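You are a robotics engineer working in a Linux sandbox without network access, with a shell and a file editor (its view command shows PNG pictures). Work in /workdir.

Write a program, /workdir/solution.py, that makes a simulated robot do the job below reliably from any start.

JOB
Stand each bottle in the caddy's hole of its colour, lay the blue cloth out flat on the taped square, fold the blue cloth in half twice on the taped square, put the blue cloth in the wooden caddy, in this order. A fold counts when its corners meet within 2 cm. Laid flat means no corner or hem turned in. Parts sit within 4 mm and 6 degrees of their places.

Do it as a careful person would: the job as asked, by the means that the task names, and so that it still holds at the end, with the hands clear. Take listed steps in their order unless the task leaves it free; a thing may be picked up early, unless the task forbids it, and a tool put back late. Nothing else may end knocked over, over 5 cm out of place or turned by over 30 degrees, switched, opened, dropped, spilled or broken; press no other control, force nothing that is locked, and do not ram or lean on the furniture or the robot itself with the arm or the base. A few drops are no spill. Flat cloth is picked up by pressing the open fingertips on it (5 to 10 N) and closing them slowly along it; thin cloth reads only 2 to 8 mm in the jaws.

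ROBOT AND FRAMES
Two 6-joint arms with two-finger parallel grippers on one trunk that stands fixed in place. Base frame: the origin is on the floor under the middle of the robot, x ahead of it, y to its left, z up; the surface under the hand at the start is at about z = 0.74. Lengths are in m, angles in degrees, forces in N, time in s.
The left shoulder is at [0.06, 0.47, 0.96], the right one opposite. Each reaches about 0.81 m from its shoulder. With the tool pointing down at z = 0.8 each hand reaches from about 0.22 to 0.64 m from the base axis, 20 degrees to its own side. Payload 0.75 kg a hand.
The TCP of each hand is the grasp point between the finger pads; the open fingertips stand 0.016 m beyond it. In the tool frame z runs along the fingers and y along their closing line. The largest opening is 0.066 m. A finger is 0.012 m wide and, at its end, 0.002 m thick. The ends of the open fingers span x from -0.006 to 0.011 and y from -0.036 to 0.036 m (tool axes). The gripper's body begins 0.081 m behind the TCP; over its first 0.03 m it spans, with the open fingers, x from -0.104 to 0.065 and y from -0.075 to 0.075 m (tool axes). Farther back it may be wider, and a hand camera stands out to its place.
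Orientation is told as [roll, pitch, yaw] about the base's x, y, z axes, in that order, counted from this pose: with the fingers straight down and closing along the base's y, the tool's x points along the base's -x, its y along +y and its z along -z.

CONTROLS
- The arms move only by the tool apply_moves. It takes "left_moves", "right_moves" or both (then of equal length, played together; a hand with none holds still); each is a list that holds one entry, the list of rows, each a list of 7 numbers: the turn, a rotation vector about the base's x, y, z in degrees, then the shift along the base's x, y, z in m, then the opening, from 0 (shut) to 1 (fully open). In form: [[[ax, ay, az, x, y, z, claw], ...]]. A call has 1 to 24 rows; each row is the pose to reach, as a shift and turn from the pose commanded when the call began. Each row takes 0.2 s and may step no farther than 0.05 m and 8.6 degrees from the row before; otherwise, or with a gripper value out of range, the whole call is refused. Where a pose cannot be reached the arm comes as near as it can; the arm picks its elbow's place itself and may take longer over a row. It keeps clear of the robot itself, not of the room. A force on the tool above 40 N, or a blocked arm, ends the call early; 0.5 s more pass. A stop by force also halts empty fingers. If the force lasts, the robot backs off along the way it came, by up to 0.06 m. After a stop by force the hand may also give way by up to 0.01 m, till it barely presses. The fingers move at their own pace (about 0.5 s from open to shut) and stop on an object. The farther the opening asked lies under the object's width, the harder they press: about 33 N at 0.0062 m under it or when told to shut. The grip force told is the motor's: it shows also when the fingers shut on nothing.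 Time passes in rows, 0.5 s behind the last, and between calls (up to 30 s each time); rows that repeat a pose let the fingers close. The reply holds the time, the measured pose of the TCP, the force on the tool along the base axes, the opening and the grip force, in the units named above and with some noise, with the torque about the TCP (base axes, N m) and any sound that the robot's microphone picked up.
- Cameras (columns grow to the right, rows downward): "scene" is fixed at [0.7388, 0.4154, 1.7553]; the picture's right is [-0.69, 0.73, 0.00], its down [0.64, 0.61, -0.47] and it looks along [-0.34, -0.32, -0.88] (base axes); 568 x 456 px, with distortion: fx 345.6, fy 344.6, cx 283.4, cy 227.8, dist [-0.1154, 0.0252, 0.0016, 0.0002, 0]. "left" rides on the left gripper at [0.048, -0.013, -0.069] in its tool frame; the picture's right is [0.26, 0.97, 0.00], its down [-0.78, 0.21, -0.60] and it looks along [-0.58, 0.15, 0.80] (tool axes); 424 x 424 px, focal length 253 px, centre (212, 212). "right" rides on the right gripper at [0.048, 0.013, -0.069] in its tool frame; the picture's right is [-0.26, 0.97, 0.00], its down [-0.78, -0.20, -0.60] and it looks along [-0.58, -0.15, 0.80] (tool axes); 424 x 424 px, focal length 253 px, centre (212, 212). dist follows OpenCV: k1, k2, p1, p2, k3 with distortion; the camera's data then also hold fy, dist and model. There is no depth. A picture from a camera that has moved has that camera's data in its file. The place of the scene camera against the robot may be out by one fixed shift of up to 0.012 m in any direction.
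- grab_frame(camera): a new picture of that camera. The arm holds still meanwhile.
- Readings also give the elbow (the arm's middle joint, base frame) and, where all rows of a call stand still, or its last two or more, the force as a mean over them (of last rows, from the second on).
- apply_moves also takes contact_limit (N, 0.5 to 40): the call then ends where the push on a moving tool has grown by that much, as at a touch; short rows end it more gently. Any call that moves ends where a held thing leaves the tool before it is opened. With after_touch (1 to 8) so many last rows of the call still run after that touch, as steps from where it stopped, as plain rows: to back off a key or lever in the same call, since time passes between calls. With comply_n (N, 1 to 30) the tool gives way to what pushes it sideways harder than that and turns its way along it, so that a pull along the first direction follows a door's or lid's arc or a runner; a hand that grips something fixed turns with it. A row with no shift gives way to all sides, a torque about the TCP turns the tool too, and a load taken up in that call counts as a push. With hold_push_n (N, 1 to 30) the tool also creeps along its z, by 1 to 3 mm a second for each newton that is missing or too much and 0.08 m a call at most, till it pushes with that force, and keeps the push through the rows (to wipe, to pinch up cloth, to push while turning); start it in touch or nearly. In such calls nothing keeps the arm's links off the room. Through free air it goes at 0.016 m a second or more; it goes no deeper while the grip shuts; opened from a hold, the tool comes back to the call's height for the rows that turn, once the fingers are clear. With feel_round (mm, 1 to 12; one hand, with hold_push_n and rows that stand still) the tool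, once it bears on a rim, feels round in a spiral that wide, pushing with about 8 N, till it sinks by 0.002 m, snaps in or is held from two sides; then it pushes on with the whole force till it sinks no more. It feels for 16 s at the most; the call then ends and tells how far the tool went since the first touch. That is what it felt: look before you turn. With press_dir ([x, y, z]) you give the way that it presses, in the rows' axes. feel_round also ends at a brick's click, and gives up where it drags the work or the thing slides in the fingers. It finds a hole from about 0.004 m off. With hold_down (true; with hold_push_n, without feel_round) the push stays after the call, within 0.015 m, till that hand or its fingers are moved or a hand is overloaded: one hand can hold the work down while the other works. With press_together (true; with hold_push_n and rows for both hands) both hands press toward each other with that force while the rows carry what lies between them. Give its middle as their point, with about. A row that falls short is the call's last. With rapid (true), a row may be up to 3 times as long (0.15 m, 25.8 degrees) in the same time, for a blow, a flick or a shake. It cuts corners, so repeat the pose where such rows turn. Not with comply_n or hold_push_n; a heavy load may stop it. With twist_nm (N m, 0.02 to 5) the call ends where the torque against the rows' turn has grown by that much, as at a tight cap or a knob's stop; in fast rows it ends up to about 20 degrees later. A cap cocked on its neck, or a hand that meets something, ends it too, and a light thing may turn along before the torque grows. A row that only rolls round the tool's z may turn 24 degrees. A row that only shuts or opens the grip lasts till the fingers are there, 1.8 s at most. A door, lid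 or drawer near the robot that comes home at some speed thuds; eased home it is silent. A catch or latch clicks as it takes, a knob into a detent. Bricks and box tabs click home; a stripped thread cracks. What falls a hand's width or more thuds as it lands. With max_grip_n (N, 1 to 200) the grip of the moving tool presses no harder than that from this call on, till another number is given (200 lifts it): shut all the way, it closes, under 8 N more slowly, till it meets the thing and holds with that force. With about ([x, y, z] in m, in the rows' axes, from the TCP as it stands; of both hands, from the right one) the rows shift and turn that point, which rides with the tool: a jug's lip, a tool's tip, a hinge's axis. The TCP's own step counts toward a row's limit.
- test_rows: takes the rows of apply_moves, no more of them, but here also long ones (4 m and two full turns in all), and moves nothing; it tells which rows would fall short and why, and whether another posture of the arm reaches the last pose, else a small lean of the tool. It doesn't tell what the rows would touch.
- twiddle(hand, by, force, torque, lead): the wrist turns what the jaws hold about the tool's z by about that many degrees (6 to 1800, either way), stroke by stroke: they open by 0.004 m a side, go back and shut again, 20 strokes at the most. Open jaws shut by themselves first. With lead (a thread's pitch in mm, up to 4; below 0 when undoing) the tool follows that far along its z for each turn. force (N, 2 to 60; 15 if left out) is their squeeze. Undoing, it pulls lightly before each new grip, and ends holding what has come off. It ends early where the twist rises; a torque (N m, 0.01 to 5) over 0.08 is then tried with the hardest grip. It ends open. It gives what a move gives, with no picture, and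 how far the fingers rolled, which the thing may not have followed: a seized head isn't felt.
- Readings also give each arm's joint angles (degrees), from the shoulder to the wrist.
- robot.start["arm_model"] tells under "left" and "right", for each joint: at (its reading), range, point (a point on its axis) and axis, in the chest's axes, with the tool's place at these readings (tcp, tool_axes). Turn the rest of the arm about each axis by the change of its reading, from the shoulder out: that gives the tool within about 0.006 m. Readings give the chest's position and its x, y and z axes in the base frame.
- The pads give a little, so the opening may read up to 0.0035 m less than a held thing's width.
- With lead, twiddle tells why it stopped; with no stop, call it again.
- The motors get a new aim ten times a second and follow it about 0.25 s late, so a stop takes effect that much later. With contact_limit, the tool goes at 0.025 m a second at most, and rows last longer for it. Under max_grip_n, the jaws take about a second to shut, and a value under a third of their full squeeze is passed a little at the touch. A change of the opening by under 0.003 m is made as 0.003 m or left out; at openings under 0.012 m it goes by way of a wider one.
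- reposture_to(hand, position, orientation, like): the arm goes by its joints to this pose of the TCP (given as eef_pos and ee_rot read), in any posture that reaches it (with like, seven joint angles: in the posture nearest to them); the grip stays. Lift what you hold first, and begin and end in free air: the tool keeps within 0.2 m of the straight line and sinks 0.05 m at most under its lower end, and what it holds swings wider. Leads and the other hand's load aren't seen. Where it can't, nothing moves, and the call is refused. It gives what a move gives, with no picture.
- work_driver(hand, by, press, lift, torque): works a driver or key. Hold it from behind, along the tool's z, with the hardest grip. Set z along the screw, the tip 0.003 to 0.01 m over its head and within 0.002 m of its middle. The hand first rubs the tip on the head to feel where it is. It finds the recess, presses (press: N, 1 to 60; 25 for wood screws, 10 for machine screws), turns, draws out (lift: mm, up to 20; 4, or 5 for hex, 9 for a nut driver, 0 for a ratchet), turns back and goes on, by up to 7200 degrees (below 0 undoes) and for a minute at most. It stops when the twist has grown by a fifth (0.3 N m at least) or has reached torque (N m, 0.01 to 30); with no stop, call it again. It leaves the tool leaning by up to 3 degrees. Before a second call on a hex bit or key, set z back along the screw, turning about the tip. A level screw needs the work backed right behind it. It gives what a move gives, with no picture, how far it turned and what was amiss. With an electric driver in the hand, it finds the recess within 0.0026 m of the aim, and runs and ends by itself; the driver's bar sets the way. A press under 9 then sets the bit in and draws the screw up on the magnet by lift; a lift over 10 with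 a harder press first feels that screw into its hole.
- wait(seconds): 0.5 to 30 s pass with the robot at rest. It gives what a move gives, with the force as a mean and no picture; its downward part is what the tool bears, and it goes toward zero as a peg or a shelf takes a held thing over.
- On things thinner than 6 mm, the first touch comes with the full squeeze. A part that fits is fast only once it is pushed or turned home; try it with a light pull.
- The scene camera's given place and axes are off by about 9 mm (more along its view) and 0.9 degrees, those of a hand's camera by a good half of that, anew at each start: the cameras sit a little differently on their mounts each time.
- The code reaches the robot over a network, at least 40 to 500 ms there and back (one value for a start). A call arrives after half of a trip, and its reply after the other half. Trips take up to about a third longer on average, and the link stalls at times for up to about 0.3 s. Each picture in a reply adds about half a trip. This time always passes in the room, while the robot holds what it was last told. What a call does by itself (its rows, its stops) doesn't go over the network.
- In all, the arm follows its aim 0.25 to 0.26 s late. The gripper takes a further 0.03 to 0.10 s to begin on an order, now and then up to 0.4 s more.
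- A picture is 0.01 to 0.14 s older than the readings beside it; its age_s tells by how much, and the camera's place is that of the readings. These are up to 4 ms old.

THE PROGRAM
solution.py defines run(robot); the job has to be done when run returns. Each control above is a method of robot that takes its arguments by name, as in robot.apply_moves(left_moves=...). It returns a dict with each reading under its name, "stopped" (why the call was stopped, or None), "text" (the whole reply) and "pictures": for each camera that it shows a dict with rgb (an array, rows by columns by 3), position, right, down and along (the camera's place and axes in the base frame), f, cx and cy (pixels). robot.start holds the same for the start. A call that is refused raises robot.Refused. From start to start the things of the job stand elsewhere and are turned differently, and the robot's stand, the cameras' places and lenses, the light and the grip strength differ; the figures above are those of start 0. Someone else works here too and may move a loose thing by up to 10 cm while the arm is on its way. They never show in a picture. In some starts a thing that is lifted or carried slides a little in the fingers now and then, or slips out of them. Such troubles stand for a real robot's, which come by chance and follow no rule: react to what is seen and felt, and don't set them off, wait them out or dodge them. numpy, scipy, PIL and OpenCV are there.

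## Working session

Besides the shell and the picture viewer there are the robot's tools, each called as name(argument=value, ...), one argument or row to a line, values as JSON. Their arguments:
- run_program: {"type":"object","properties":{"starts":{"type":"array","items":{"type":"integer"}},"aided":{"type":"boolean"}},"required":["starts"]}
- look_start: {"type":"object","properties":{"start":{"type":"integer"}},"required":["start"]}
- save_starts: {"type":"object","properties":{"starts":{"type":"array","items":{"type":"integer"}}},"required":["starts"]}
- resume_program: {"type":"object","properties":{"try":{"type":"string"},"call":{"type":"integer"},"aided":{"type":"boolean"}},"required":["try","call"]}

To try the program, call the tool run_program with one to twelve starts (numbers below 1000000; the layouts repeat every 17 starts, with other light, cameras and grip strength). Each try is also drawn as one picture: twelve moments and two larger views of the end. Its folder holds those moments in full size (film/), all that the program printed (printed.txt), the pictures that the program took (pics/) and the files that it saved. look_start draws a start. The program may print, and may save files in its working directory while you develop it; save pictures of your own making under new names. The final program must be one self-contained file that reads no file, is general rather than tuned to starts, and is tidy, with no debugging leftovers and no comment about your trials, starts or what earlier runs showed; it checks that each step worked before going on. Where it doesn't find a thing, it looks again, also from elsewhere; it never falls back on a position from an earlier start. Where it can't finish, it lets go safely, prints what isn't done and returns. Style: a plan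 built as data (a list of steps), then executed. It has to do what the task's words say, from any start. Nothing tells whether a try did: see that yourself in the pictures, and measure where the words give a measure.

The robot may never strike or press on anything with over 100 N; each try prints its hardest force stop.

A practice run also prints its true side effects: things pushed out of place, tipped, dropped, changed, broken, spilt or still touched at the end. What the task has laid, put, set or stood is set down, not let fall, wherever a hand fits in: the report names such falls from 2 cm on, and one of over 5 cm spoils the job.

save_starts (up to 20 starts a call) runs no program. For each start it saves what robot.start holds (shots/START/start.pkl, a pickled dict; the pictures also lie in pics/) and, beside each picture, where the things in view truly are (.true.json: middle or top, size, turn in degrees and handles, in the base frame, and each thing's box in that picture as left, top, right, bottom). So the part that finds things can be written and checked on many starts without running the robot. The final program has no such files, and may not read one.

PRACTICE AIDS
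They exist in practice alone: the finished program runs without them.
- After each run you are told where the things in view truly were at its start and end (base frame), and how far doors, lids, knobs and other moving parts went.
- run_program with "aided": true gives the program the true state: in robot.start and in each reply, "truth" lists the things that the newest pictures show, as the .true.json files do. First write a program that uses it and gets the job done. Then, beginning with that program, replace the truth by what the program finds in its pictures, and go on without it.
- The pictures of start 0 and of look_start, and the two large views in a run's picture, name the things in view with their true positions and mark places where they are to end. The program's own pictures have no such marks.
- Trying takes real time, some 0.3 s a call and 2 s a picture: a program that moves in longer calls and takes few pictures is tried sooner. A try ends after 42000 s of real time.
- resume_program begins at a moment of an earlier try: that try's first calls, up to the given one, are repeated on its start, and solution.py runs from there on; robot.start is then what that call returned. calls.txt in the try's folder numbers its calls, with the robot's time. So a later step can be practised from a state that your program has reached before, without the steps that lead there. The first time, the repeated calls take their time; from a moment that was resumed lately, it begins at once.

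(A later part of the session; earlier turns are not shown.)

```bash
cd /workdir; cp -r dev dev_run8; cat dev/m5_cloth.py
```

```text
# ---------------------------------------------------------------- handling the cloth

TUNE = dict(bite=0.028, tip_bite=0.035, fold_bite=0.024, fold_wipe=0.03, fold2_shift=0.0, stow="spine", stow_bite=0.028, stow_wipe=0.0, stroke=0.004)
HOVER, HANG = 0.09, 0.37
INSET, PRESS, LAYER = 0.016, 7.0, 0.002
AHEAD, NOWHERE = np.array([1.0, 0.0]), np.zeros(2)
NEAR_EDGE = -0.19
# Where the left hand goes to look for the cloth, and the right hand likewise: place and heading.
SEARCH = (((-0.05, 0.3), 0), ((-0.05, 0.12), -30), ((-0.08, 0.5), 40))


def overlooking(hand):
    return to([-0.08, SIDE[hand] * 0.21, TABLE + 0.35], tool(-SIDE[hand] * 90, 10), 1.0)


class Pinch:
    """A way to take the cloth's edge: one fingertip on the table beside it, the other bite inside it."""

    def __init__(self, arm, edge, outward, bite, sense, lean, layers=1, vertex=None):
        self.arm, self.hand, self.edge, self.outward, self.bite = arm, arm.name, edge, outward, bite
        self.sense, self.lean, self.layers, self.vertex = sense, lean, layers, vertex
        self.opening, self.yaw = min(JAW, bite + 0.02), heading(outward) - 90 * sense
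        self.R = exp_rot(np.cross(UP, [*outward, 0]) * np.radians(1 + layers)) @ tool(self.yaw, lean)
        # Where the hand stood before and after it shut.
        self.start = self.grip = None

    @property
    def place(self):
        return self.edge + self.outward * (self.opening / 2 - self.bite)

    @cached_property
    def shape(self):
        return hand_shape(at(self.place), self.R, self.opening)

    @property
    def awkwardness(self):
        return abs(self.lean) / 20 + max(0.0, abs(wrap(self.yaw - self.arm.facing(self.place))) - 100) / 40

    def facing(self, way, lean=0.0):
        """The hand's axes with the held edge turned to lead the given way."""
        return tool(heading(way) - 90 * self.sense, lean)


def easiest(pinches):
    if not pinches:
        raise Trouble("the cloth is out of reach")
    return min(pinches, key=lambda pinch: pinch.awkwardness)


class Cloth:
    """Both hands' work on the cloth."""

    def __init__(self, rig, bottles):
        self.rig, self.bottles, self.arms = rig, bottles, rig.arms
        self.chance = np.random.default_rng(0)
        self.seen, self.seen_at = None, None
        self.spreads, self.strokes, self.near_misses, self.flat_sides = 0, 0, 0, CLOTH

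    # Looking.

    def outline(self):
        """The cloth on and around the square, seen anew if a hand has moved since."""
        if self.seen_at != self.rig.moves:
            self.rig.move(leg(**{hand: overlooking(hand) for hand in HANDS}), leg(rows=2, left=to(), right=to()))
            self.seen, self.seen_at = Outline([self.rig.look(hand) for hand in HANDS]), self.rig.moves
            report_cloth(self.seen)  #dev
        return self.seen

    def find(self):
        """The cloth wherever it lies."""
        heap = Outline([self.rig.look("scene")], (0.05, 0.0), 0.65)
        for place, yaw in SEARCH:
            if heap.area > HEAP_AREA:
                break
            self.rig.move(leg(**{h: to(at(np.array(place) * [1, SIDE[h]], 0.35), tool(SIDE[h] * yaw), 1.0) for h in HANDS}),
                          leg(left=to(), right=to()))
            heap = max((Outline([self.rig.look(h)], (0.05, 0.0), 0.65) for h in HANDS), key=lambda found: found.area)
        if heap.area < HEAP_AREA:
            raise Trouble("the blue cloth is not to be seen")
        return heap

    def aim_anew(self, pinch):
        """Corrects a pinch by a look from close above."""
        near = Outline([self.rig.look(pinch.hand)], pinch.place, 0.16)
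        if pinch.vertex is not None:
            shifts = [v.place - pinch.vertex.place for v in near.vertices if v.outward @ pinch.vertex.outward > 0.8]
            shift = min(shifts, key=np.linalg.norm, default=np.ones(2))
            if np.linalg.norm(shift) < 0.018:
                pinch.edge = pinch.edge + shift
                say("   vertex shift", pinch.hand, np.round(shift * 1000, 1))  #dev
                return
        steps = np.arange(0.025, -0.025, -0.001)
        inside = [step for step in steps if near.found and near.depth(pinch.edge + step * pinch.outward) > 0]
        say("   edge shift", pinch.hand, inside[:1])  #dev
        if not inside or inside[0] == steps[0]:
            raise Trouble("the cloth's edge is not where it was")
        pinch.edge = pinch.edge + inside[0] * pinch.outward

    # Pinching.

    def pinches(self, hand, edge, outward, bite, senses=(1, -1), **more):
        """The pinches at an edge that the arm can make clear of the caddy and its bottles."""
        options = [Pinch(self.arms[hand], edge, outward, bite, sense, lean, **more)
                   for sense, lean in product(senses, (0, 8, 16, 24, 32, -8, -16))]
        return [pinch for pinch in options if pinch.place[0] > NEAR_EDGE and self.is_clear(pinch.shape)
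                and all(pinch.arm.reaches(at(pinch.place, height), pinch.R) for height in (0, 0.04))]

    def is_clear(self, shape):
        caddy, low = self.bottles.caddy, shape[shape[:, 2] < TABLE + RIM + 0.008, :2]
        return self.bottles.clearance(shape) > 0.012 and not (caddy.covers(low, 0.008) & ~caddy.in_tray(low, -0.008)).any()

    def holds(self, hand):
        return self.arms[hand].claw < 0.01 and self.arms[hand].opening > 0.0004

    def take(self, *pinches, look=True):
        """Presses the open fingertips down, shuts them slowly and lifts a little."""
        rig, hands = self.rig, [pinch.hand for pinch in pinches]

        def at_height(height):
            floors = {p: p.layers * LAYER / 2 + CADDY_FLOOR * self.bottles.caddy.in_tray(p.place) for p in pinches}
            return {p.hand: to(at(p.place, floors[p] + height), p.R, p.opening / JAW) for p in pinches}

        if look:
            rig.move(leg(**{p.hand: to(at(p.place, HOVER), p.R, 1.0) for p in pinches}), leg(**{h: to() for h in hands}))
            for pinch in pinches:
                self.aim_anew(pinch)
        rig.move(leg(0.03, **at_height(0.02)), leg(0.01, **at_height(0.007)))
        rig.settle(hands, 0.003)
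        rig.move(leg(**at_height(0.0)), free=False)
        push = rig.press(hands, PRESS)
        for pinch in pinches:
            pinch.start = pinch.arm.pose()[0][:2]
            rig.look(pinch.hand, "down")  #dev
        for rows in (6, 2, 1):
            with suppress(Stopped):
                rig.move(leg(rows=rows, **{h: to(claw=0.0, press=push[h] + 1) for h in hands}),
                         leg(rows=2, **{h: to(press=push[h]) for h in hands}), free=False, max_grip_n=200)
                break
        for pinch in pinches:
            pinch.grip = pinch.arm.pose()[0][:2]
            say("   shut", pinch.hand, "lean", pinch.lean, "off", np.round((pinch.start - pinch.place) * 1000, 1), "slid out", round((pinch.grip - pinch.start) @ pinch.outward * 1000, 1), "F", pinch.arm.force)  #dev
        rig.move(leg(0.012, rows=2, **{pinch.hand: to(at(pinch.grip, 0.028)) for pinch in pinches}))
        for pinch in pinches:  #dev
            rig.look(pinch.hand, "up"); report_hold(pinch)  #dev
        self.check_holds(hands)

    def check_holds(self, hands):
        if not all(self.holds(hand) for hand in hands):
            raise Trouble("the cloth is not in the fingers")

    def release(self, hands, way=NOWHERE, wipe=0.0, opening=0.046, lift=HOVER):
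        """Opens the hands with their trailing fingers at rest, strokes on by wipe, and lifts them off."""
        def opened(advance, rise=0.0):
            goals = {}
            for hand in hands:
                p, R = self.arms[hand].aim
                p = p + np.r_[way, 0] * (opening / 2 + advance)
                slope = abs(self.arms[hand].eased(p, R)[2, 1])
                goals[hand] = to(p + (rise + slope * opening / 2) * UP, claw=opening / JAW)
            return goals

        self.rig.move(leg(rows=3, **opened(0.0)), leg(0.012, rows=2, **opened(wipe)), leg(0.025, **opened(wipe, lift)), free=False)

    def heap_on_square(self, hand):
        """Carries the cloth that hangs from one hand to the square, and draws it out there."""
        mirror = [1, SIDE[hand]]
        self.rig.move(leg(0.03, **{hand: to(at(self.arms[hand].aim[0], 0.3))}), leg(**{OTHER[hand]: resting(OTHER[hand])}),
                      leg(**{hand: to(at(np.array([-0.1, -0.05]) * mirror, 0.27), tool(-45 * SIDE[hand]))}),
                      leg(0.035, **{hand: to(at(np.array([0.03, 0.05]) * mirror, 0.05))}),
                      leg(0.03, **{hand: to(at(np.array([0.07, 0.08]) * mirror, 0.02))}))
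        self.release([hand])

    def set_free(self):
        """Lays down what the hands still hold, and lifts them off."""
        holding = [hand for hand in HANDS if self.holds(hand)]
        places = {hand: self.arms[hand].aim[0] for hand in HANDS}
        empty = {h: to(at(places[h], max(0.14, places[h][2] - TABLE)), claw=1.0) for h in HANDS if h not in holding}
        if empty:
            self.rig.move(leg(rows=2, **{h: to(claw=max(self.arms[h].claw, 0.5)) for h in empty}), leg(0.03, **empty))
        if len(holding) == 1 and (places[holding[0]][2] > TABLE + 0.15 or (np.abs(places[holding[0]][:2]) > SQUARE_HALF).any()):
            self.heap_on_square(holding[0])
        elif holding:
            middle = np.mean([places[h][:2] for h in holding], 0)
            shift = np.clip(middle, -0.12, 0.12) - middle
            self.rig.move(leg(0.03, **{h: to(at(places[h][:2] + shift, 0.012)) for h in holding}), free=False)
            self.release(holding)

    # Bringing it to the square.

    def middle_pinch(self, heap):
        """A pinch with both fingertips on the cloth, as near its middle as may be."""
        spots = [spot for spot in grid(heap.centre, 0.16, 0.02) if heap.depth(spot) > 0.012]
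        for spot in sorted(spots, key=lambda spot: dist(spot, heap.centre)):
            hand = HANDS[int(spot[1] < 0)]
            ways = [along(self.arms[hand].facing(spot) + 90 + turn) for turn in (0, -45, 45)]
            options = [pinch for way in ways for pinch in self.pinches(hand, spot + 0.013 * way, way, 0.046, [1], layers=2)]
            if options:
                return easiest(options)
        raise Trouble("the cloth is out of reach")

    def fetch(self):
        """Takes the cloth by its middle and lays it on the square."""
        pinch = self.middle_pinch(self.find())
        for height in (0.22, 0.14):
            hand = pinch.hand
            self.rig.move(leg(**{hand: to(at(pinch.place, height), pinch.R, 1.0), OTHER[hand]: resting(OTHER[hand])}), leg(**{hand: to()}))
            heap = Outline([self.rig.look(hand)], pinch.place, 0.22)
            if not heap.found:
                raise Trouble("the cloth is not where it was")
            pinch = self.middle_pinch(heap)
        say("FETCH", pinch.hand, pinch.place)  #dev
        self.rig.move(leg(**{pinch.hand: to(at(pinch.place, HOVER), pinch.R, 1.0)}))
        self.take(pinch, look=False)
        self.heap_on_square(pinch.hand)

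    # Opening it up.

    def trail(self, pinch):
        """Lets the cloth hang from one hand and draws it out across the square; the other hand then looks."""
        hand, other, side = pinch.hand, OTHER[pinch.hand], SIDE[pinch.hand]
        start, end = np.array([-0.18, -0.14 * side]), np.array([0.11, 0.17 * side])
        way = unit(end - start)
        R = tool(heading(way) - 90 * side)
        self.rig.move(leg(**{hand: to(at((pinch.grip + start) / 2, 0.25)), other: resting(other)}),
                      leg(**{hand: to(at(start, HANG), R)}), leg(rows=3, **{hand: to()}),
                      leg(0.035, **{hand: to(at(end - 0.11 * way, 0.04))}), leg(0.03, **{hand: to(at(end, 0.02))}))
        self.check_holds([hand])
        self.rig.move(leg(**{other: overlooking(other)}), leg(**{other: to()}))
        outline = Outline([self.rig.look(other)])
        SPY.log[-1]["tag"] = "trail"; report_hold(pinch)  #dev
        return outline

    def tip_pinches(self, hand, vertex):
        """The pinches at a pointed place, each with how little it is liked."""
        return [(pinch.awkwardness + abs(turn) / 25 + 1.5 * (pinch.sense != SIDE[hand]), pinch) for turn in (0, -25, 25)
                for pinch in self.pinches(hand, vertex.place, along(heading(vertex.outward) + turn), TUNE["tip_bite"], vertex=vertex)]

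    def first_hold(self, outline):
        options = [(min(vertex.unlike_corner, 6.0) + cost / 2 + self.chance.random(), pinch)
                   for vertex in sorted(outline.vertices, key=lambda v: v.unlike_corner)[:5]
                   for hand in HANDS for cost, pinch in self.tip_pinches(hand, vertex)]
        return min(options, key=lambda option: option[0], default=(0, None))[1]

    def second_hold(self, holder, outline):
        """Where the free hand takes the trailing cloth, and how long the trail is."""
        p, R = holder.pose()
        length = np.linalg.norm(outline.points - p[:2], axis=1).max() if outline.found else 0.0
        options = []
        for vertex in outline.vertices:
            span, flaw = dist(vertex.place, p[:2]), min(vertex.unlike_corner, 4.0) / 2
            dislike = flaw + 60 * (length - span)
            if length > 0.29:
                dislike = min(dislike + 1.5, 2 * flaw + 60 * max(0.0, span - 0.265) + 100 * max(0.0, 0.21 - span))
            if dislike < 6:
                options += [(dislike + cost / 3, pinch) for cost, pinch in self.tip_pinches(OTHER[holder.name], vertex)
                            if cdist(pinch.shape, hand_shape(p, R)).min() > 0.035]
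        if not options:
            raise Trouble("the trailing cloth shows no tip to take")
        return min(options, key=lambda option: option[0])[1], length

    def open_up(self, held):
        """Passes the cloth from hand to hand by its lowest tip till both hold it far apart, and lays it out."""
        say("OPEN UP", held.hand, np.round(held.edge, 3), round(held.vertex.unlike_corner, 1))  #dev
        self.rig.move(leg(**{OTHER[held.hand]: resting(OTHER[held.hand])}))
        self.take(held)
        for passes in range(4):
            second, length = self.second_hold(held.arm, self.trail(held))
            say("TRAIL", round(length, 3), (np.round(second.edge, 3), round(dist(second.edge, held.arm.pose()[0][:2]), 3), round(second.vertex.angle), round(second.vertex.unlike_corner, 1)))  #dev
            self.take(second)
            if length > 0.24 or passes == 3:
                break
            self.release([held.hand])
            held = second
        self.lay_out(AHEAD, dict.fromkeys(HANDS, tool(0)), 0.11, 0.36)
        self.release(HANDS)

    def lay_out(self, way, axes, end, widest):
        """Lets the cloth hang taut between both hands and draws it out on the square, the given way."""
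        rig = self.rig
        left, right = (self.arms[h].pose()[0][:2] for h in HANDS)
        width, turn = dist(left, right) - 0.01, wrap(heading(left - right) - 90)

        def pair(middle, height, share=0.0):
            return {h: to(at(middle + SIDE[h] * width / 2 * along(90 + share * turn), height), None if share else axes[h]) for h in HANDS}

        start = -0.21 * way
        halfway = {h: (*goal[:1], between((*self.arms[h].aim, 0, 0), (goal[0], axes[h], 0, 0), [0.5])[0][1], *goal[2:])
                   for h, goal in pair((left + right) / 4 + 0.3 * start, 0.24, 0.5).items()}
        rig.move(leg(0.03, **pair((left + right) / 2, 0.14, 1.0)), leg(**halfway), leg(**pair(0.6 * start, 0.3)), leg(**pair(start, 0.28)))
        while width < widest:
            self.check_holds(HANDS)
            width += 0.012
            rig.move(leg(rows=2, **pair(start, 0.28)), free=False)
            reached = dist(*(self.arms[h].pose()[0] for h in HANDS))
            say("   stretch", round(width, 3), round(reached, 3), [self.arms[h].force.tolist() for h in HANDS], [self.arms[h].opening for h in HANDS])  #dev
            if reached < width - 0.009:
                width = reached - 0.001
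                break
        self.check_holds(HANDS)
        rig.look("scene", "hang")  #dev
        rig.move(leg(rows=2, **pair(start, 0.28)), leg(0.03, **pair((end - 0.07) * way, 0.04)),
                 leg(0.02, **pair((end - 0.01) * way, 0.015)), leg(0.01, **pair(end * way, 0.005)), free=False)
        show(rig, "laid"); [rig.look(h, "laid") for h in HANDS]  #dev

    def hem_pinches(self, left, right, outward, bite):
        """The best two pinches for the hem between two corners, with how little they are liked; or None."""
        options = []
        for hand, corner, other in (("left", left, right), ("right", right, left)):
            inward = unit(other.place - corner.place)
            sense = 1 if wrap(heading(outward) - heading(inward)) > 0 else -1
            options.append(self.pinches(hand, corner.place + INSET * inward, outward, bite, [sense], vertex=corner))
        pairs = [(sum(abs(pinch.lean - 16) / 30 for pinch in pair), pair) for pair in product(*options)
                 if cdist(pair[0].shape, pair[1].shape).min() > 0.045]
        return min(pairs, key=lambda option: option[0], default=None)

    def best_hem(self, outline):
        """The two pinches for the likeliest hem that the hands can take, or None."""
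        options = []
        for doubt, first, second in sorted(outline.hems(), key=lambda hem: hem[0])[:6]:
            outward = along(heading(second.place - first.place) - 90)
            best = self.hem_pinches(*sorted((first, second), key=lambda vertex: -vertex.place[1]), outward, TUNE["bite"])
            say("  hem", round(doubt, 1), np.round(first.place, 3), np.round(second.place, 3), best and (round(best[0], 1), [p.lean for p in best[1]]))  #dev
            if best:
                options.append((doubt + best[0] / 2 + (1 + self.spreads) * self.chance.random(), best[1]))
        return min(options, key=lambda option: option[0], default=(0, None))[1]

    def spread(self, pair):
        """Takes the cloth by the ends of one hem and lays it out."""
        say("SPREAD", [np.round(p.edge, 3) for p in pair])  #dev
        self.take(*pair)
        way = AHEAD * pair[0].sense
        self.lay_out(way, {pinch.hand: pinch.facing(way, 16) for pinch in pair}, CLOTH.mean() / 2 - pair[0].bite - 0.012 * way[0], 0.245)
        self.release(HANDS, way, 0.03)

    def stroke(self, corner, outward):
        """Strokes a curled corner outward with the shut fingertips, just clear of the flat cloth."""
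        pinch = easiest([pinch for hand in HANDS for pinch in self.pinches(hand, corner, outward, 0.01)])
        hand, R, start = pinch.hand, tool(pinch.yaw, pinch.lean), corner - 0.07 * outward
        say("STROKE", hand, corner)  #dev
        self.rig.move(leg(**{hand: to(at(start, HOVER), R, 1.0), OTHER[hand]: resting(OTHER[hand])}), leg(**{hand: to()}))
        self.rig.look(hand, "before")  #dev
        self.rig.move(leg(0.03, **{hand: to(at(start, 0.025), claw=0.05)}), leg(0.008, **{hand: to(at(start, 0.012))}))
        self.rig.settle([hand], 0.004, 0.001)
        self.rig.move(leg(0.004, **{hand: to(at(start, TUNE["stroke"]))}), leg(0.012, **{hand: to(at(corner + 0.005 * outward, TUNE["stroke"]))}), free=False)
        show(self.rig, "stroked", hand); self.rig.look(hand, "stroked")  #dev
        self.rig.move(leg(0.025, **{hand: to(at(corner + 0.005 * outward, HOVER), claw=1.0)}))
        self.rig.look(hand, "after")  #dev

    def is_flat(self):
        outline, slack = self.outline(), 0.007 + 0.001 * min(self.near_misses, 4)
        flat = outline.found and outline.is_spread(slack) and outline.gaps.max() < 0.005 + slack and outline.is_on_square()
        if flat:
            self.flat_sides = outline.sides
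        return flat

    def flatten(self):
        """Does the next thing toward a cloth that lies flat on the square."""
        outline = self.outline()
        if outline.area < HEAP_AREA or np.abs(outline.centre).max() > SQUARE_HALF.min():
            return self.fetch()
        self.near_misses += outline.is_spread(0.015)
        if outline.is_spread(0.015) and outline.is_on_square() and 0.011 < outline.gaps.max() < 0.035 and self.strokes < 2:
            self.strokes += 1
            corner = outline.box[outline.gaps.argmax()]
            return self.stroke(corner, unit(corner - outline.centre))
        pair = self.spreads < 4 and outline.area > 0.42 * CLOTH.prod() and self.best_hem(outline)
        self.spreads, self.strokes = (self.spreads + 1 if pair else 0), 0
        if pair:
            return self.spread(pair)
        held = self.first_hold(outline)
        return self.open_up(held) if held else self.fetch()

    # Folding.

    def turn_over(self, pinches, targets):
        """Carries held edges in an arc to lie on the targets, and lets go."""
        hands, way = [pinch.hand for pinch in pinches], -unit(sum(pinch.outward for pinch in pinches))
        ends = {}
        for pinch, target in zip(pinches, targets):
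            dragged = pinch.opening / 2 + (pinch.grip - pinch.start) @ pinch.outward
            ends[pinch.hand] = target + pinch.outward * (dragged + pinch.bite - 0.004)
            say("   target", pinch.hand, np.round(target * 1000), "dragged", round(dragged * 1000), "end", np.round(ends[pinch.hand] * 1000))  #dev
        rise = np.mean([dist(pinch.grip, ends[pinch.hand]) for pinch in pinches]) / 2

        def station(share, height):
            return leg(0.025, **{p.hand: to(at(p.grip + share * (ends[p.hand] - p.grip), height)) for p in pinches})

        self.rig.move(station(0.2, 0.52 * rise), station(0.5, 0.85 * rise), station(0.75, 0.6 * rise))
        [self.rig.look(h, "arc") for h in hands]; say("   corners", cloth_mm())  #dev
        self.rig.move(station(0.96, 0.028), station(0.98, 0.02))
        self.check_holds(hands)
        self.rig.settle(hands, 0.003, 0.002)
        self.rig.move(leg(0.008, **{p.hand: to(at(ends[p.hand], 0.004 + 2 * p.layers * LAYER)) for p in pinches}), free=False)
        show(self.rig, "set", *hands); [self.rig.look(h, "set") for h in hands]; say("   corners", cloth_mm())  #dev
        self.release(hands, way, TUNE["fold_wipe"], pinches[0].opening)
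        [self.rig.look(h, "off") for h in hands]; say("   corners", cloth_mm())  #dev

    def fold_once(self):
        """Lays the far hem on the near one."""
        say("FOLD 1")  #dev
        near_right, far_right, far_left, near_left = self.outline().corners()
        best = self.hem_pinches(far_left, far_right, along(heading(far_left.place - far_right.place) - 90), TUNE["fold_bite"])
        if best is None:
            raise Trouble("the far corners are out of reach")
        self.take(*best[1])
        inward = INSET * unit(near_right.place - near_left.place)
        self.turn_over(best[1], (near_left.place + inward, near_right.place - inward))

    def is_folded(self, parts):
        outline = self.outline()
        return outline.found and (np.abs(outline.sides - self.flat_sides / parts) < 0.035).all() and outline.area > 0.75 * outline.sides.prod()

    def is_halved(self):
        return self.is_folded([2, 1])

    def fold_twice(self):
        """Lays the left end of the halved cloth on its right end."""
        say("FOLD 2")  #dev
        near_right, far_right, far_left, near_left = self.outline().corners()
        share = 0.5 - TUNE["fold2_shift"]
        edge, target = (near.place + share * (far.place - near.place) for near, far in ((near_left, far_left), (near_right, far_right)))
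        pinch = easiest(self.pinches("left", edge, unit(edge - target), TUNE["fold_bite"], [1], layers=2))
        self.rig.move(leg(right=resting("right")))
        self.take(pinch)
        self.turn_over([pinch], [target])

    def is_quartered(self):
        return self.is_folded([2, 2])

    # Putting it away.

    def stow(self):
        """Takes the folded cloth by one side and draws it into the caddy's tray."""
        say("STOW", TUNE["stow"])  #dev
        outline, caddy = self.outline(), self.bottles.caddy
        near_right, far_right, far_left, near_left = outline.box
        edge = {"spine": near_left + far_left, "open": near_right + far_right, "hems": near_left + near_right, "far": far_left + far_right, "corner": 2 * near_right}[TUNE["stow"]] / 2
        middle = outline.box.mean(0)
        pinch = easiest(self.pinches("right", edge, unit(edge - middle), TUNE["stow_bite"], layers=4))
        self.rig.move(leg(left=resting("left")))
        self.take(pinch)
        way = along(caddy.yaw + (45 if TUNE["stow"] == "corner" else 90) * pinch.sense)
        hang = 2 * dist(edge, middle) - pinch.bite
        R, end = pinch.facing(way, -5), caddy.tray + way * (hang - pinch.bite) / 2
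        start, height = end - (hang + 0.01) * way, hang + 0.08
        self.rig.move(leg(0.02, right=to(at((pinch.grip + middle) / 2, 0.6 * hang))), leg(0.025, right=to(at(middle + [0.03, 0], height))),
                      leg(0.03, right=to(at(caddy.tray + 0.19 * along(caddy.yaw + 80), height), R)),
                      leg(0.025, right=to(at(start, height))), leg(rows=3, right=to()))
        self.rig.look("scene", "hang"); self.rig.look("right", "hangr"); say("   corners", cloth_mm())  #dev
        self.check_holds(["right"])
        self.rig.move(leg(0.02, right=to(at(start, CADDY_FLOOR + hang + 0.015))),
                      leg(0.015, right=to(at(end - 0.02 * way, CADDY_FLOOR + 0.03))),
                      leg(0.01, right=to(at(end, CADDY_FLOOR + 0.012))), free=False)
        self.rig.look("right", "set"); say("   corners", cloth_mm())  #dev
        self.release(["right"], way, TUNE["stow_wipe"], 0.036, 0.14)

    def is_stowed(self):
        if self.seen_at == self.rig.moves and self.is_quartered() and self.outline().is_on_square():
            return False
        caddy = self.bottles.caddy
        self.rig.move(leg(right=to(at(caddy.tray, 0.2), tool(caddy.yaw), 1.0)), leg(rows=2, right=to()))
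        outline = Outline([self.rig.look("right")], caddy.tray, 0.2, CADDY_FLOOR + 4 * LAYER)
        SPY.log[-1]["tag"] = "end"; say("END", cloth_mm(), outline.found and (np.round(outline.sides, 3), np.round(outline.gaps, 3)))  #dev
        return outline.area > HEAP_AREA and caddy.in_tray(outline.points, 0.004).all()
```

```bash
cd /workdir; cat dev/m3_see_cloth.py dev/m6_plan.py; cat dev/dl.py dev/devlog.py
```

```text
# ---------------------------------------------------------------- seeing the cloth

CLOTH = np.array([0.256, 0.274])
HEAP_AREA, STRIDE = 0.006, 0.002


def blueness(view):
    """Per pixel: about 1 on the blue cloth, 0 or less on the table and the other things."""
    red, green, blue = np.moveaxis(view.log - view.grey, -1, 0)
    return np.minimum(blue - red, 2.6 * (blue - green))


def side_of(points):
    """The line through a stretch of outline, its direction from first to last, and how much it wavers."""
    line = fit_line(points)
    way = np.array([line[1], -line[0]])
    return line, way * np.sign(way @ (points[-1] - points[0]) + 1e-12), float(np.std(points @ line[:2]))


class Vertex:
    """A pointed place of an outline, with the ways along its two sides."""

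    def __init__(self, points, index):
        self.index = index
        sides = [side_of(points[(index + sign * np.arange(3, 18)) % len(points)]) for sign in (-1, 1)]
        self.ways = np.array([side[1] for side in sides])
        self.angle = (heading(self.ways[0]) - heading(self.ways[1])) % 360
        self.outward = -along(heading(self.ways[1]) + self.angle / 2)
        self.apex = crossing(sides[0][0], sides[1][0])
        self.blunt = float(np.linalg.norm(points - self.apex, axis=1).min())
        self.waver = sides[0][2] + sides[1][2]
        self.place = self.apex if self.blunt < 0.005 else points[index]

    @property
    def unlike_corner(self):
        """Below about 2 for a corner of the cloth that lies free."""
        return abs(self.angle - 88) / 15 + max(0.0, self.blunt - 0.0015) / 0.0015 + self.waver / 0.0012


class Outline:
    """The cloth's outline on the table, anticlockwise, as far as all the views agree on it."""

    def __init__(self, views, centre=(0.0, 0.0), reach=0.32, height=0.002):
        cell = reach / 250
        run = np.arange(-250, 251) * cell
        places = at(np.asarray(centre)[:2] + np.stack(np.meshgrid(run, run), -1), height)
        blue = np.full(places.shape[:2], np.inf)
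        for view in views:
            shade, clear = np.moveaxis(view.sample(np.dstack([blueness(view), view.clear]), places), -1, 0)
            blue = np.where(clear > 0.99, np.minimum(blue, shade), blue)
        unseen = np.isinf(blue)
        unseen[[0, -1]] = unseen[:, [0, -1]] = True
        mask = cv2.morphologyEx((~unseen & (blue > 0.27)).astype(np.uint8), cv2.MORPH_CLOSE, np.ones((3, 3), np.uint8))
        contours = cv2.findContours(mask, cv2.RETR_EXTERNAL, cv2.CHAIN_APPROX_NONE)[0]
        contour = max(contours, key=cv2.contourArea, default=None)
        self.area = 0.0 if contour is None else cv2.contourArea(contour) * cell ** 2
        self.found, self.vertices = self.area > 0.0008, []
        if not self.found:
            return
        moments = cv2.moments(contour)
        self.centre = places[0, 0, :2] + cell * np.array([moments["m10"], moments["m01"]]) / moments["m00"]
        ring = gaussian_filter1d(contour[::-1, 0].astype(float), 0.0012 / cell, axis=0, mode="wrap")
        lengths = np.r_[0, np.cumsum(np.linalg.norm(np.diff(ring, axis=0), axis=1))] * cell
        ring = np.stack([np.interp(np.arange(0, lengths[-1], STRIDE), lengths, column) for column in ring.T], -1)
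        self.points = places[0, 0, :2] + cell * ring
        self.true_edge = read_pixels(cv2.dilate(unseen.astype(np.float32), np.ones((5, 5), np.uint8)), ring) < 0.01
        back, on = np.roll(self.points, 10, 0) - self.points, np.roll(self.points, -10, 0) - self.points
        angles = np.degrees(np.arctan2(back[:, 1], back[:, 0]) - np.arctan2(on[:, 1], on[:, 0])) % 360
        pointed = (angles < 145) & (angles == minimum_filter1d(angles, 19, mode="wrap"))
        pointed &= minimum_filter1d(self.true_edge, 21, mode="wrap")
        self.vertices = [Vertex(self.points, index) for index in np.flatnonzero(pointed)]

    def depth(self, place):
        """How far a place lies inside the outline; below zero outside it."""
        return cv2.pointPolygonTest(self.points.astype(np.float32) * 1000, tuple(1000 * float(x) for x in place[:2]), True) / 1000

    def hems(self):
        """(doubt, corner, corner) for the pairs of vertices that may be the two ends of one hem, anticlockwise."""
        found = []
        for first, second in permutations(self.vertices, 2):
            chord, length = second.place - first.place, dist(second.place, first.place)
            aims = abs(wrap(heading(first.ways[1]) - heading(chord))) + abs(wrap(heading(second.ways[0]) - heading(-chord)))
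            stretch = np.roll(self.points, -first.index, 0)[:(second.index - first.index) % len(self.points) + 1]
            bulge = np.abs((stretch - first.place) @ along(heading(chord) - 90)).max()
            misfit = max(0.0, CLOTH[0] - length) / 0.02 + max(0.0, length - CLOTH[1]) / 0.005
            flaws = sorted(min(vertex.unlike_corner, 5.0) for vertex in (first, second))
            doubt = aims / 18 + min(bulge, 0.04) / 0.025 + misfit + flaws[0] / 1.5 + flaws[1] / 4
            if doubt < 7.5:
                found.append((doubt, first, second))
        return found

    @cached_property
    def box(self):
        """The near right, far right, far left and near left corner of the smallest rectangle around the outline."""
        corners = cv2.boxPoints(cv2.minAreaRect(self.points.astype(np.float32) * 1000)).astype(float) / 1000
        return np.array(sorted(corners, key=lambda corner: (heading(corner - corners.mean(0)) + 180) % 360))

    @property
    def sides(self):
        """The box's length away from the robot, and across."""
        return np.linalg.norm(self.box[[1, 3]] - self.box[0], axis=1)

    @property
    def skew(self):
        return heading(self.box[1] - self.box[0])

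    @property
    def gaps(self):
        """How far the box's corners lie off the cloth."""
        return np.array([-self.depth(corner) for corner in self.box])

    def corners(self):
        """The vertices at the box's four corners."""
        if len(self.vertices) < 4:
            raise Trouble("the cloth shows no four corners")
        return [min(self.vertices, key=lambda vertex: dist(vertex.place, corner)) for corner in self.box]

    def is_spread(self, slack):
        """Whether the outline is as long and as wide as the whole cloth, and fills its box."""
        return (np.sort(self.sides) > CLOTH - slack).all() and self.area > (0.965 - 4 * slack) * self.sides.prod()

    def is_on_square(self):
        return (np.abs(self.points).max(0) < SQUARE_HALF + 0.005).all() and abs(self.skew) < 12
# ---------------------------------------------------------------- the plan

class Step(NamedTuple):
    """One part of the job. act is repeated till is_done sees its result; set_free tidies up after a mishap."""

    name: str
    is_done: Callable
    act: Callable
    set_free: Callable
    tries: int
    # Whether the step can only begin on what the one before it has left.
    builds_on_last: bool = False


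def make_plan(rig):
    bottles = Bottles(rig)
    cloth = Cloth(rig, bottles)
    return [
        Step("find the taped square", rig.has_bearings, rig.get_bearings, rig.rest, 3),
        Step("stand each bottle in its hole", bottles.all_stand, bottles.stand_next, bottles.set_free, 20),
        Step("lay the cloth flat on the square", cloth.is_flat, cloth.flatten, cloth.set_free, TUNE.get("rounds", 40)),
        Step("fold the cloth in half", cloth.is_halved, cloth.fold_once, cloth.set_free, 8, True),
        Step("fold the cloth in half again", cloth.is_quartered, cloth.fold_twice, cloth.set_free, 8, True),
        Step("put the cloth in the caddy", cloth.is_stowed, cloth.stow, cloth.set_free, 6, True),
        Step("take the hands clear", rig.is_resting, rig.rest, rig.rest, 2),
    ]


def execute(plan, mishaps):
    """Works through the plan, going back where an earlier result is lost; gives the steps left undone."""
    index, tries = 0, [0] * len(plan)
    while index < len(plan):
        step = plan[index]
        try:
            if step.is_done():
                say("DONE", step.name); SPY.save()  #dev
                index += 1
                continue
            if step.builds_on_last and not plan[index - 1].is_done():
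                index -= 1
                continue
            if tries[index] < step.tries and not TUNE.get("late", bool)():
                step.act()
        except mishaps as mishap:
            print(f"{step.name}: {mishap}")
            say("MISHAP", step.name, mishap)  #dev
            for _ in range(3):
                with suppress(*mishaps):
                    step.set_free()
                    break
        tries[index] += 1
        if tries[index] > step.tries:
            break
    return plan[index:]


def run(robot):
    rig, mishaps = Rig(robot), (Trouble, robot.Refused)
    undone = execute(make_plan(rig), mishaps)
    if undone:
        with suppress(*mishaps):
            rig.rest()
    print("Not done: " + "; ".join(step.name for step in undone) if undone else "All steps are done.")
"""offline helpers: load logged views, make sheets"""
import pickle,sys,glob,os
os.chdir('/workdir/dev')
for _p in sorted(glob.glob('m[0-9]_*.py')): exec(compile(open(_p).read(),_p,'exec'))
from sheet import sheet
def say(*a):
    if VERBOSE: print(*a)
VERBOSE=bool(os.environ.get('V'))
np.set_printoptions(suppress=True,linewidth=200,precision=4)
def load(run,start): return pickle.load(open(f'/workdir/runs/{int(run):03d}_start{start}/log.pkl','rb'))
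def starts(run): return sorted(int(d.split('start')[-1]) for d in glob.glob(f'/workdir/runs/{int(run):03d}_start*'))
def view_of(e):
    v=View.__new__(View); v.__dict__.update(e['view']); v.rgb=cv2.imdecode(e['jpg'],1)
    v.log=np.log(cv2.GaussianBlur(v.rgb.astype(np.float32),(0,0),0.7)+4)
    v.clear=np.unpackbits(e['clear'])[:v.rgb.shape[0]*v.rgb.shape[1]].reshape(v.rgb.shape[:2]).astype(np.float32); return v
def corners(e):
    c=e['truth'].get('blue cloth'); return None if c is None else np.array(c['own_corners'])-e['origin']
def plan_image(v,half=0.26,cell=0.0013,centre=(0,0),h=0.003):
    g=np.arange(half,-half,-cell); P=at(np.stack(np.meshgrid(g+centre[0],g+centre[1],indexing='ij'),-1),h)
    return v.sample(v.rgb,P), (lambda p:(int((half+centre[1]-p[1])/cell),int((half+centre[0]-p[0])/cell)))
def draw(e,mode='raw',label='',marks=True):
    v=view_of(e); c=corners(e)
    if mode=='plan':
        im,px=plan_image(v); pts=[] if c is None else [px(v.hit(v.project(p),0.003)) for p in c]
    else:
        im=v.rgb; pts=[] if c is None else [tuple(int(x) for x in np.clip(v.project(p),-999,999)) for p in c]
    im=np.ascontiguousarray(im[...,::-1])
    if marks:
        for i,p in enumerate(pts): cv2.circle(im,p,3,[(0,0,255),(0,255,0),(0,255,255),(255,0,255)][i],1)
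    if mode=='raw' and e['cam']!='scene': im=np.ascontiguousarray(im[::-1,::-1]) if False else im
    if mode=='zoom' and c is not None:
        m=np.mean(pts,0).astype(int); r=90 if e['cam']=='scene' else 150
        im=cv2.resize(cv2.getRectSubPix(im,(2*r,2*r),(float(m[0]),float(m[1]))),(400,400),interpolation=cv2.INTER_CUBIC)
    cv2.putText(im,f"{label} {e['n']} {e['tag']}",(4,22),0,0.7,(0,0,255),2); return im
def draw_outline(es,label='',half=0.26,cell=0.0013,centre=(0,0),o=None):
    vs=[view_of(e) for e in es]; o=o or Outline(vs); im,px=plan_image(vs[0],half,cell,centre); im=np.ascontiguousarray(im[...,::-1])
    if len(vs)>1:
        im2=plan_image(vs[1],half,cell,centre)[0][...,::-1]; g=np.arange(half,-half,-cell); P=at(np.stack(np.meshgrid(g+centre[0],g+centre[1],indexing='ij'),-1))
        bad=vs[0].sample(vs[0].clear,P)<0.99; im[bad]=im2[bad]
    if o.found:
        for p,t in zip(o.points[::2],o.true_edge[::2]): cv2.circle(im,px(p),0,(255,255,255) if t else (0,0,255))
        for v in o.vertices:
            cv2.line(im,px(v.place),px(v.place+0.015*v.outward),(0,255,255),1); cv2.putText(im,f"{v.angle:.0f}/{v.unlike_corner:.1f}",px(v.place+0.03*v.outward+[0,0.03]),0,0.42,(0,255,255),1)
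    c=corners(es[0])
    if c is not None:
        for i,p in enumerate(c): cv2.circle(im,px(p),3,[(0,0,255),(0,255,0),(0,160,255),(255,0,255)][i],1)
    cv2.putText(im,f"{label} {es[0]['n']} {es[0]['tag']}",(4,18),0,0.6,(0,0,255),2); return im
def save(ims,cols,size,name='sheet'): cv2.imwrite(f'/workdir/tmp/{name}.png',sheet(ims,cols,size))
if __name__=='__main__':
    # dl.py RUN starts|all tag[:mode],tag[:mode] cols size
    run=sys.argv[1]; ss=starts(run) if sys.argv[2]=='all' else sys.argv[2].split(','); ims=[]
    for s in ss:
        L=load(run,s)
        for t in sys.argv[3].split(','):
            t,_,mode=t.partition(':'); es=[e for e in L if t=='all' or e['tag']==t or (t.endswith('*') and e['tag'].startswith(t[:-1]))]
            ims+=[draw(e,mode or 'raw',f's{s}') for e in es] or [np.zeros((9,9,3),np.uint8)]
    save(ims,int(sys.argv[4]),int(sys.argv[5]))
# ---------------------------------------------------------------- development harness (not in the final program)
import os, pickle, re, time, traceback
np.set_printoptions(suppress=True, linewidth=200, precision=4)
START = int((re.findall(r"start(\d+)", os.getcwd()) or [0])[-1])
OUT = open("out.txt", "w") if "runs" in os.getcwd() else None
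SPY = None

def say(*a):
    print(f"[{SPY.n} t={SPY.t}]" if SPY else "", *a, file=OUT, flush=True)

class Spy:
    def __init__(self, robot):
        global SPY
        SPY = self
        self.robot, self.start, self.Refused = robot, robot.start, robot.Refused
        self.n, self.t, self.truth, self.log, self.calls, self.tag = 0, 0, robot.start.get("truth"), [], [], ""
        self.last, self.origin, self.known, self.rig = robot.start, np.array([0.432, 0, 0]), {}, None
        self.note(robot.start)
    def note(self, r):
        if "left_eef_pos" in r: self.last, self.t = r, r["t"]
        for x in r.get("truth") or []:
            self.known[x["name"] + (" top" if "top" in x else "")] = x
            if x["name"] == "taped square": self.origin = np.array([*x["top"][:2], 0])
    def __getattr__(self, name):
        def call(**k):
            r = getattr(self.robot, name)(**k)
            self.n += 1
            self.note(r)
            self.calls.append((name, k, {a: b for a, b in r.items() if a != "pictures"}))
            if r.get("stopped"): say("STOPPED", r["stopped"])
            extra = [l for l in r.get("text", "").split("\n") if name != "grab_frame" and l and not l.startswith(("t:", "left_", "right_", "chest", "left joints", "right joints"))]
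            if extra: say("   ", extra)
            return r
        return call
    def cloth(self):
        c = self.known.get("blue cloth")
        return None if c is None else np.array(c["own_corners"]) - self.origin
    def save(self):
        pickle.dump(self.log, open("log.pkl", "wb"))
        pickle.dump(dict(start=self.start, calls=self.calls), open("calls.pkl", "wb"))

_look = Rig.look
def logged_look(self, camera, tag=""):
    view = _look(self, camera)
    if SPY:
        SPY.rig = self
        state = {k: v for k, v in view.__dict__.items() if k in ("p", "R", "focal", "centre", "lens", "tool")}
        SPY.log.append(dict(n=SPY.n, t=SPY.t, cam=camera, tag=tag or SPY.tag, jpg=cv2.imencode(".png", view.rgb)[1], view=state, clear=np.packbits(view.clear > 0.5),
                            truth=dict(SPY.known), origin=SPY.origin, hands={h: (*a.pose(), a.opening) for h, a in self.arms.items()}))
    return view
Rig.look = logged_look

def show(rig, tag, *hands):
    for h in hands or HANDS:
        a = rig.arms[h]; p, R = a.pose()
        say(tag, h, "p", p, "miss mm", np.round((p - a.aim[0]) * 1000, 1), "deg", round(turn_between(R, a.aim[1]), 1), "F", a.force, "op", a.opening)

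def truth_of(colour, place):
    x = SPY.known.get(colour + " squeeze bottle")
    return None if x is None or place is None else (np.round((place - (np.array(x["centre"]) - SPY.origin)[:2]) * 1000, 1).tolist(), round(x["centre"][2] - 0.794, 4), x["tilt"])

def report_bottles(b):
    c = SPY.known.get("wooden caddy")
    say("BOTTLES caddy", np.round(b.caddy.middle, 4), round(b.caddy.yaw, 1), "".join(k[0] for k in b.caddy.colours), "true", c and np.array(c["centre"]) - SPY.origin - [0.0825, 0, 0], "stood", {k: truth_of(k, b.caddy.hole(k)) for k in b.stood}, "loose", {k: truth_of(k, p) for k, p in b.loose.items()})

def cloth_mm():
    C = SPY.cloth()
    return None if C is None else np.round((C - at([0, 0])) * 1000).astype(int).tolist()

def report_cloth(o):
    SPY.log[-1]["tag"], SPY.log[-2]["tag"] = "surveyr", "surveyl"
    say("SURVEY open", SPY.known.get("blue cloth", {}).get("lies_open"), cloth_mm(), "area", round(o.area / 0.265 ** 2, 2), o.found and [np.round(np.array(x) * k).astype(int).tolist() for x, k in zip((o.sides, o.skew, o.gaps), (1000, 1, 1000))])

def report_hold(pinch):
    C = SPY.cloth()
    say("   hold", pinch.hand, "op", round(pinch.arm.opening * 1000, 1), "corners at", None if C is None else np.round(np.linalg.norm(C - pinch.arm.pose()[0], axis=1) * 1000).astype(int).tolist())

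def harness(body):
    def run(robot):
        spy = Spy(robot)
        t = time.time()
        try:
            body(spy)
        except Exception:
            say(traceback.format_exc()); print("EXCEPTION")
        finally:
            say("real seconds", round(time.time() - t)); spy.save()
    return run
```

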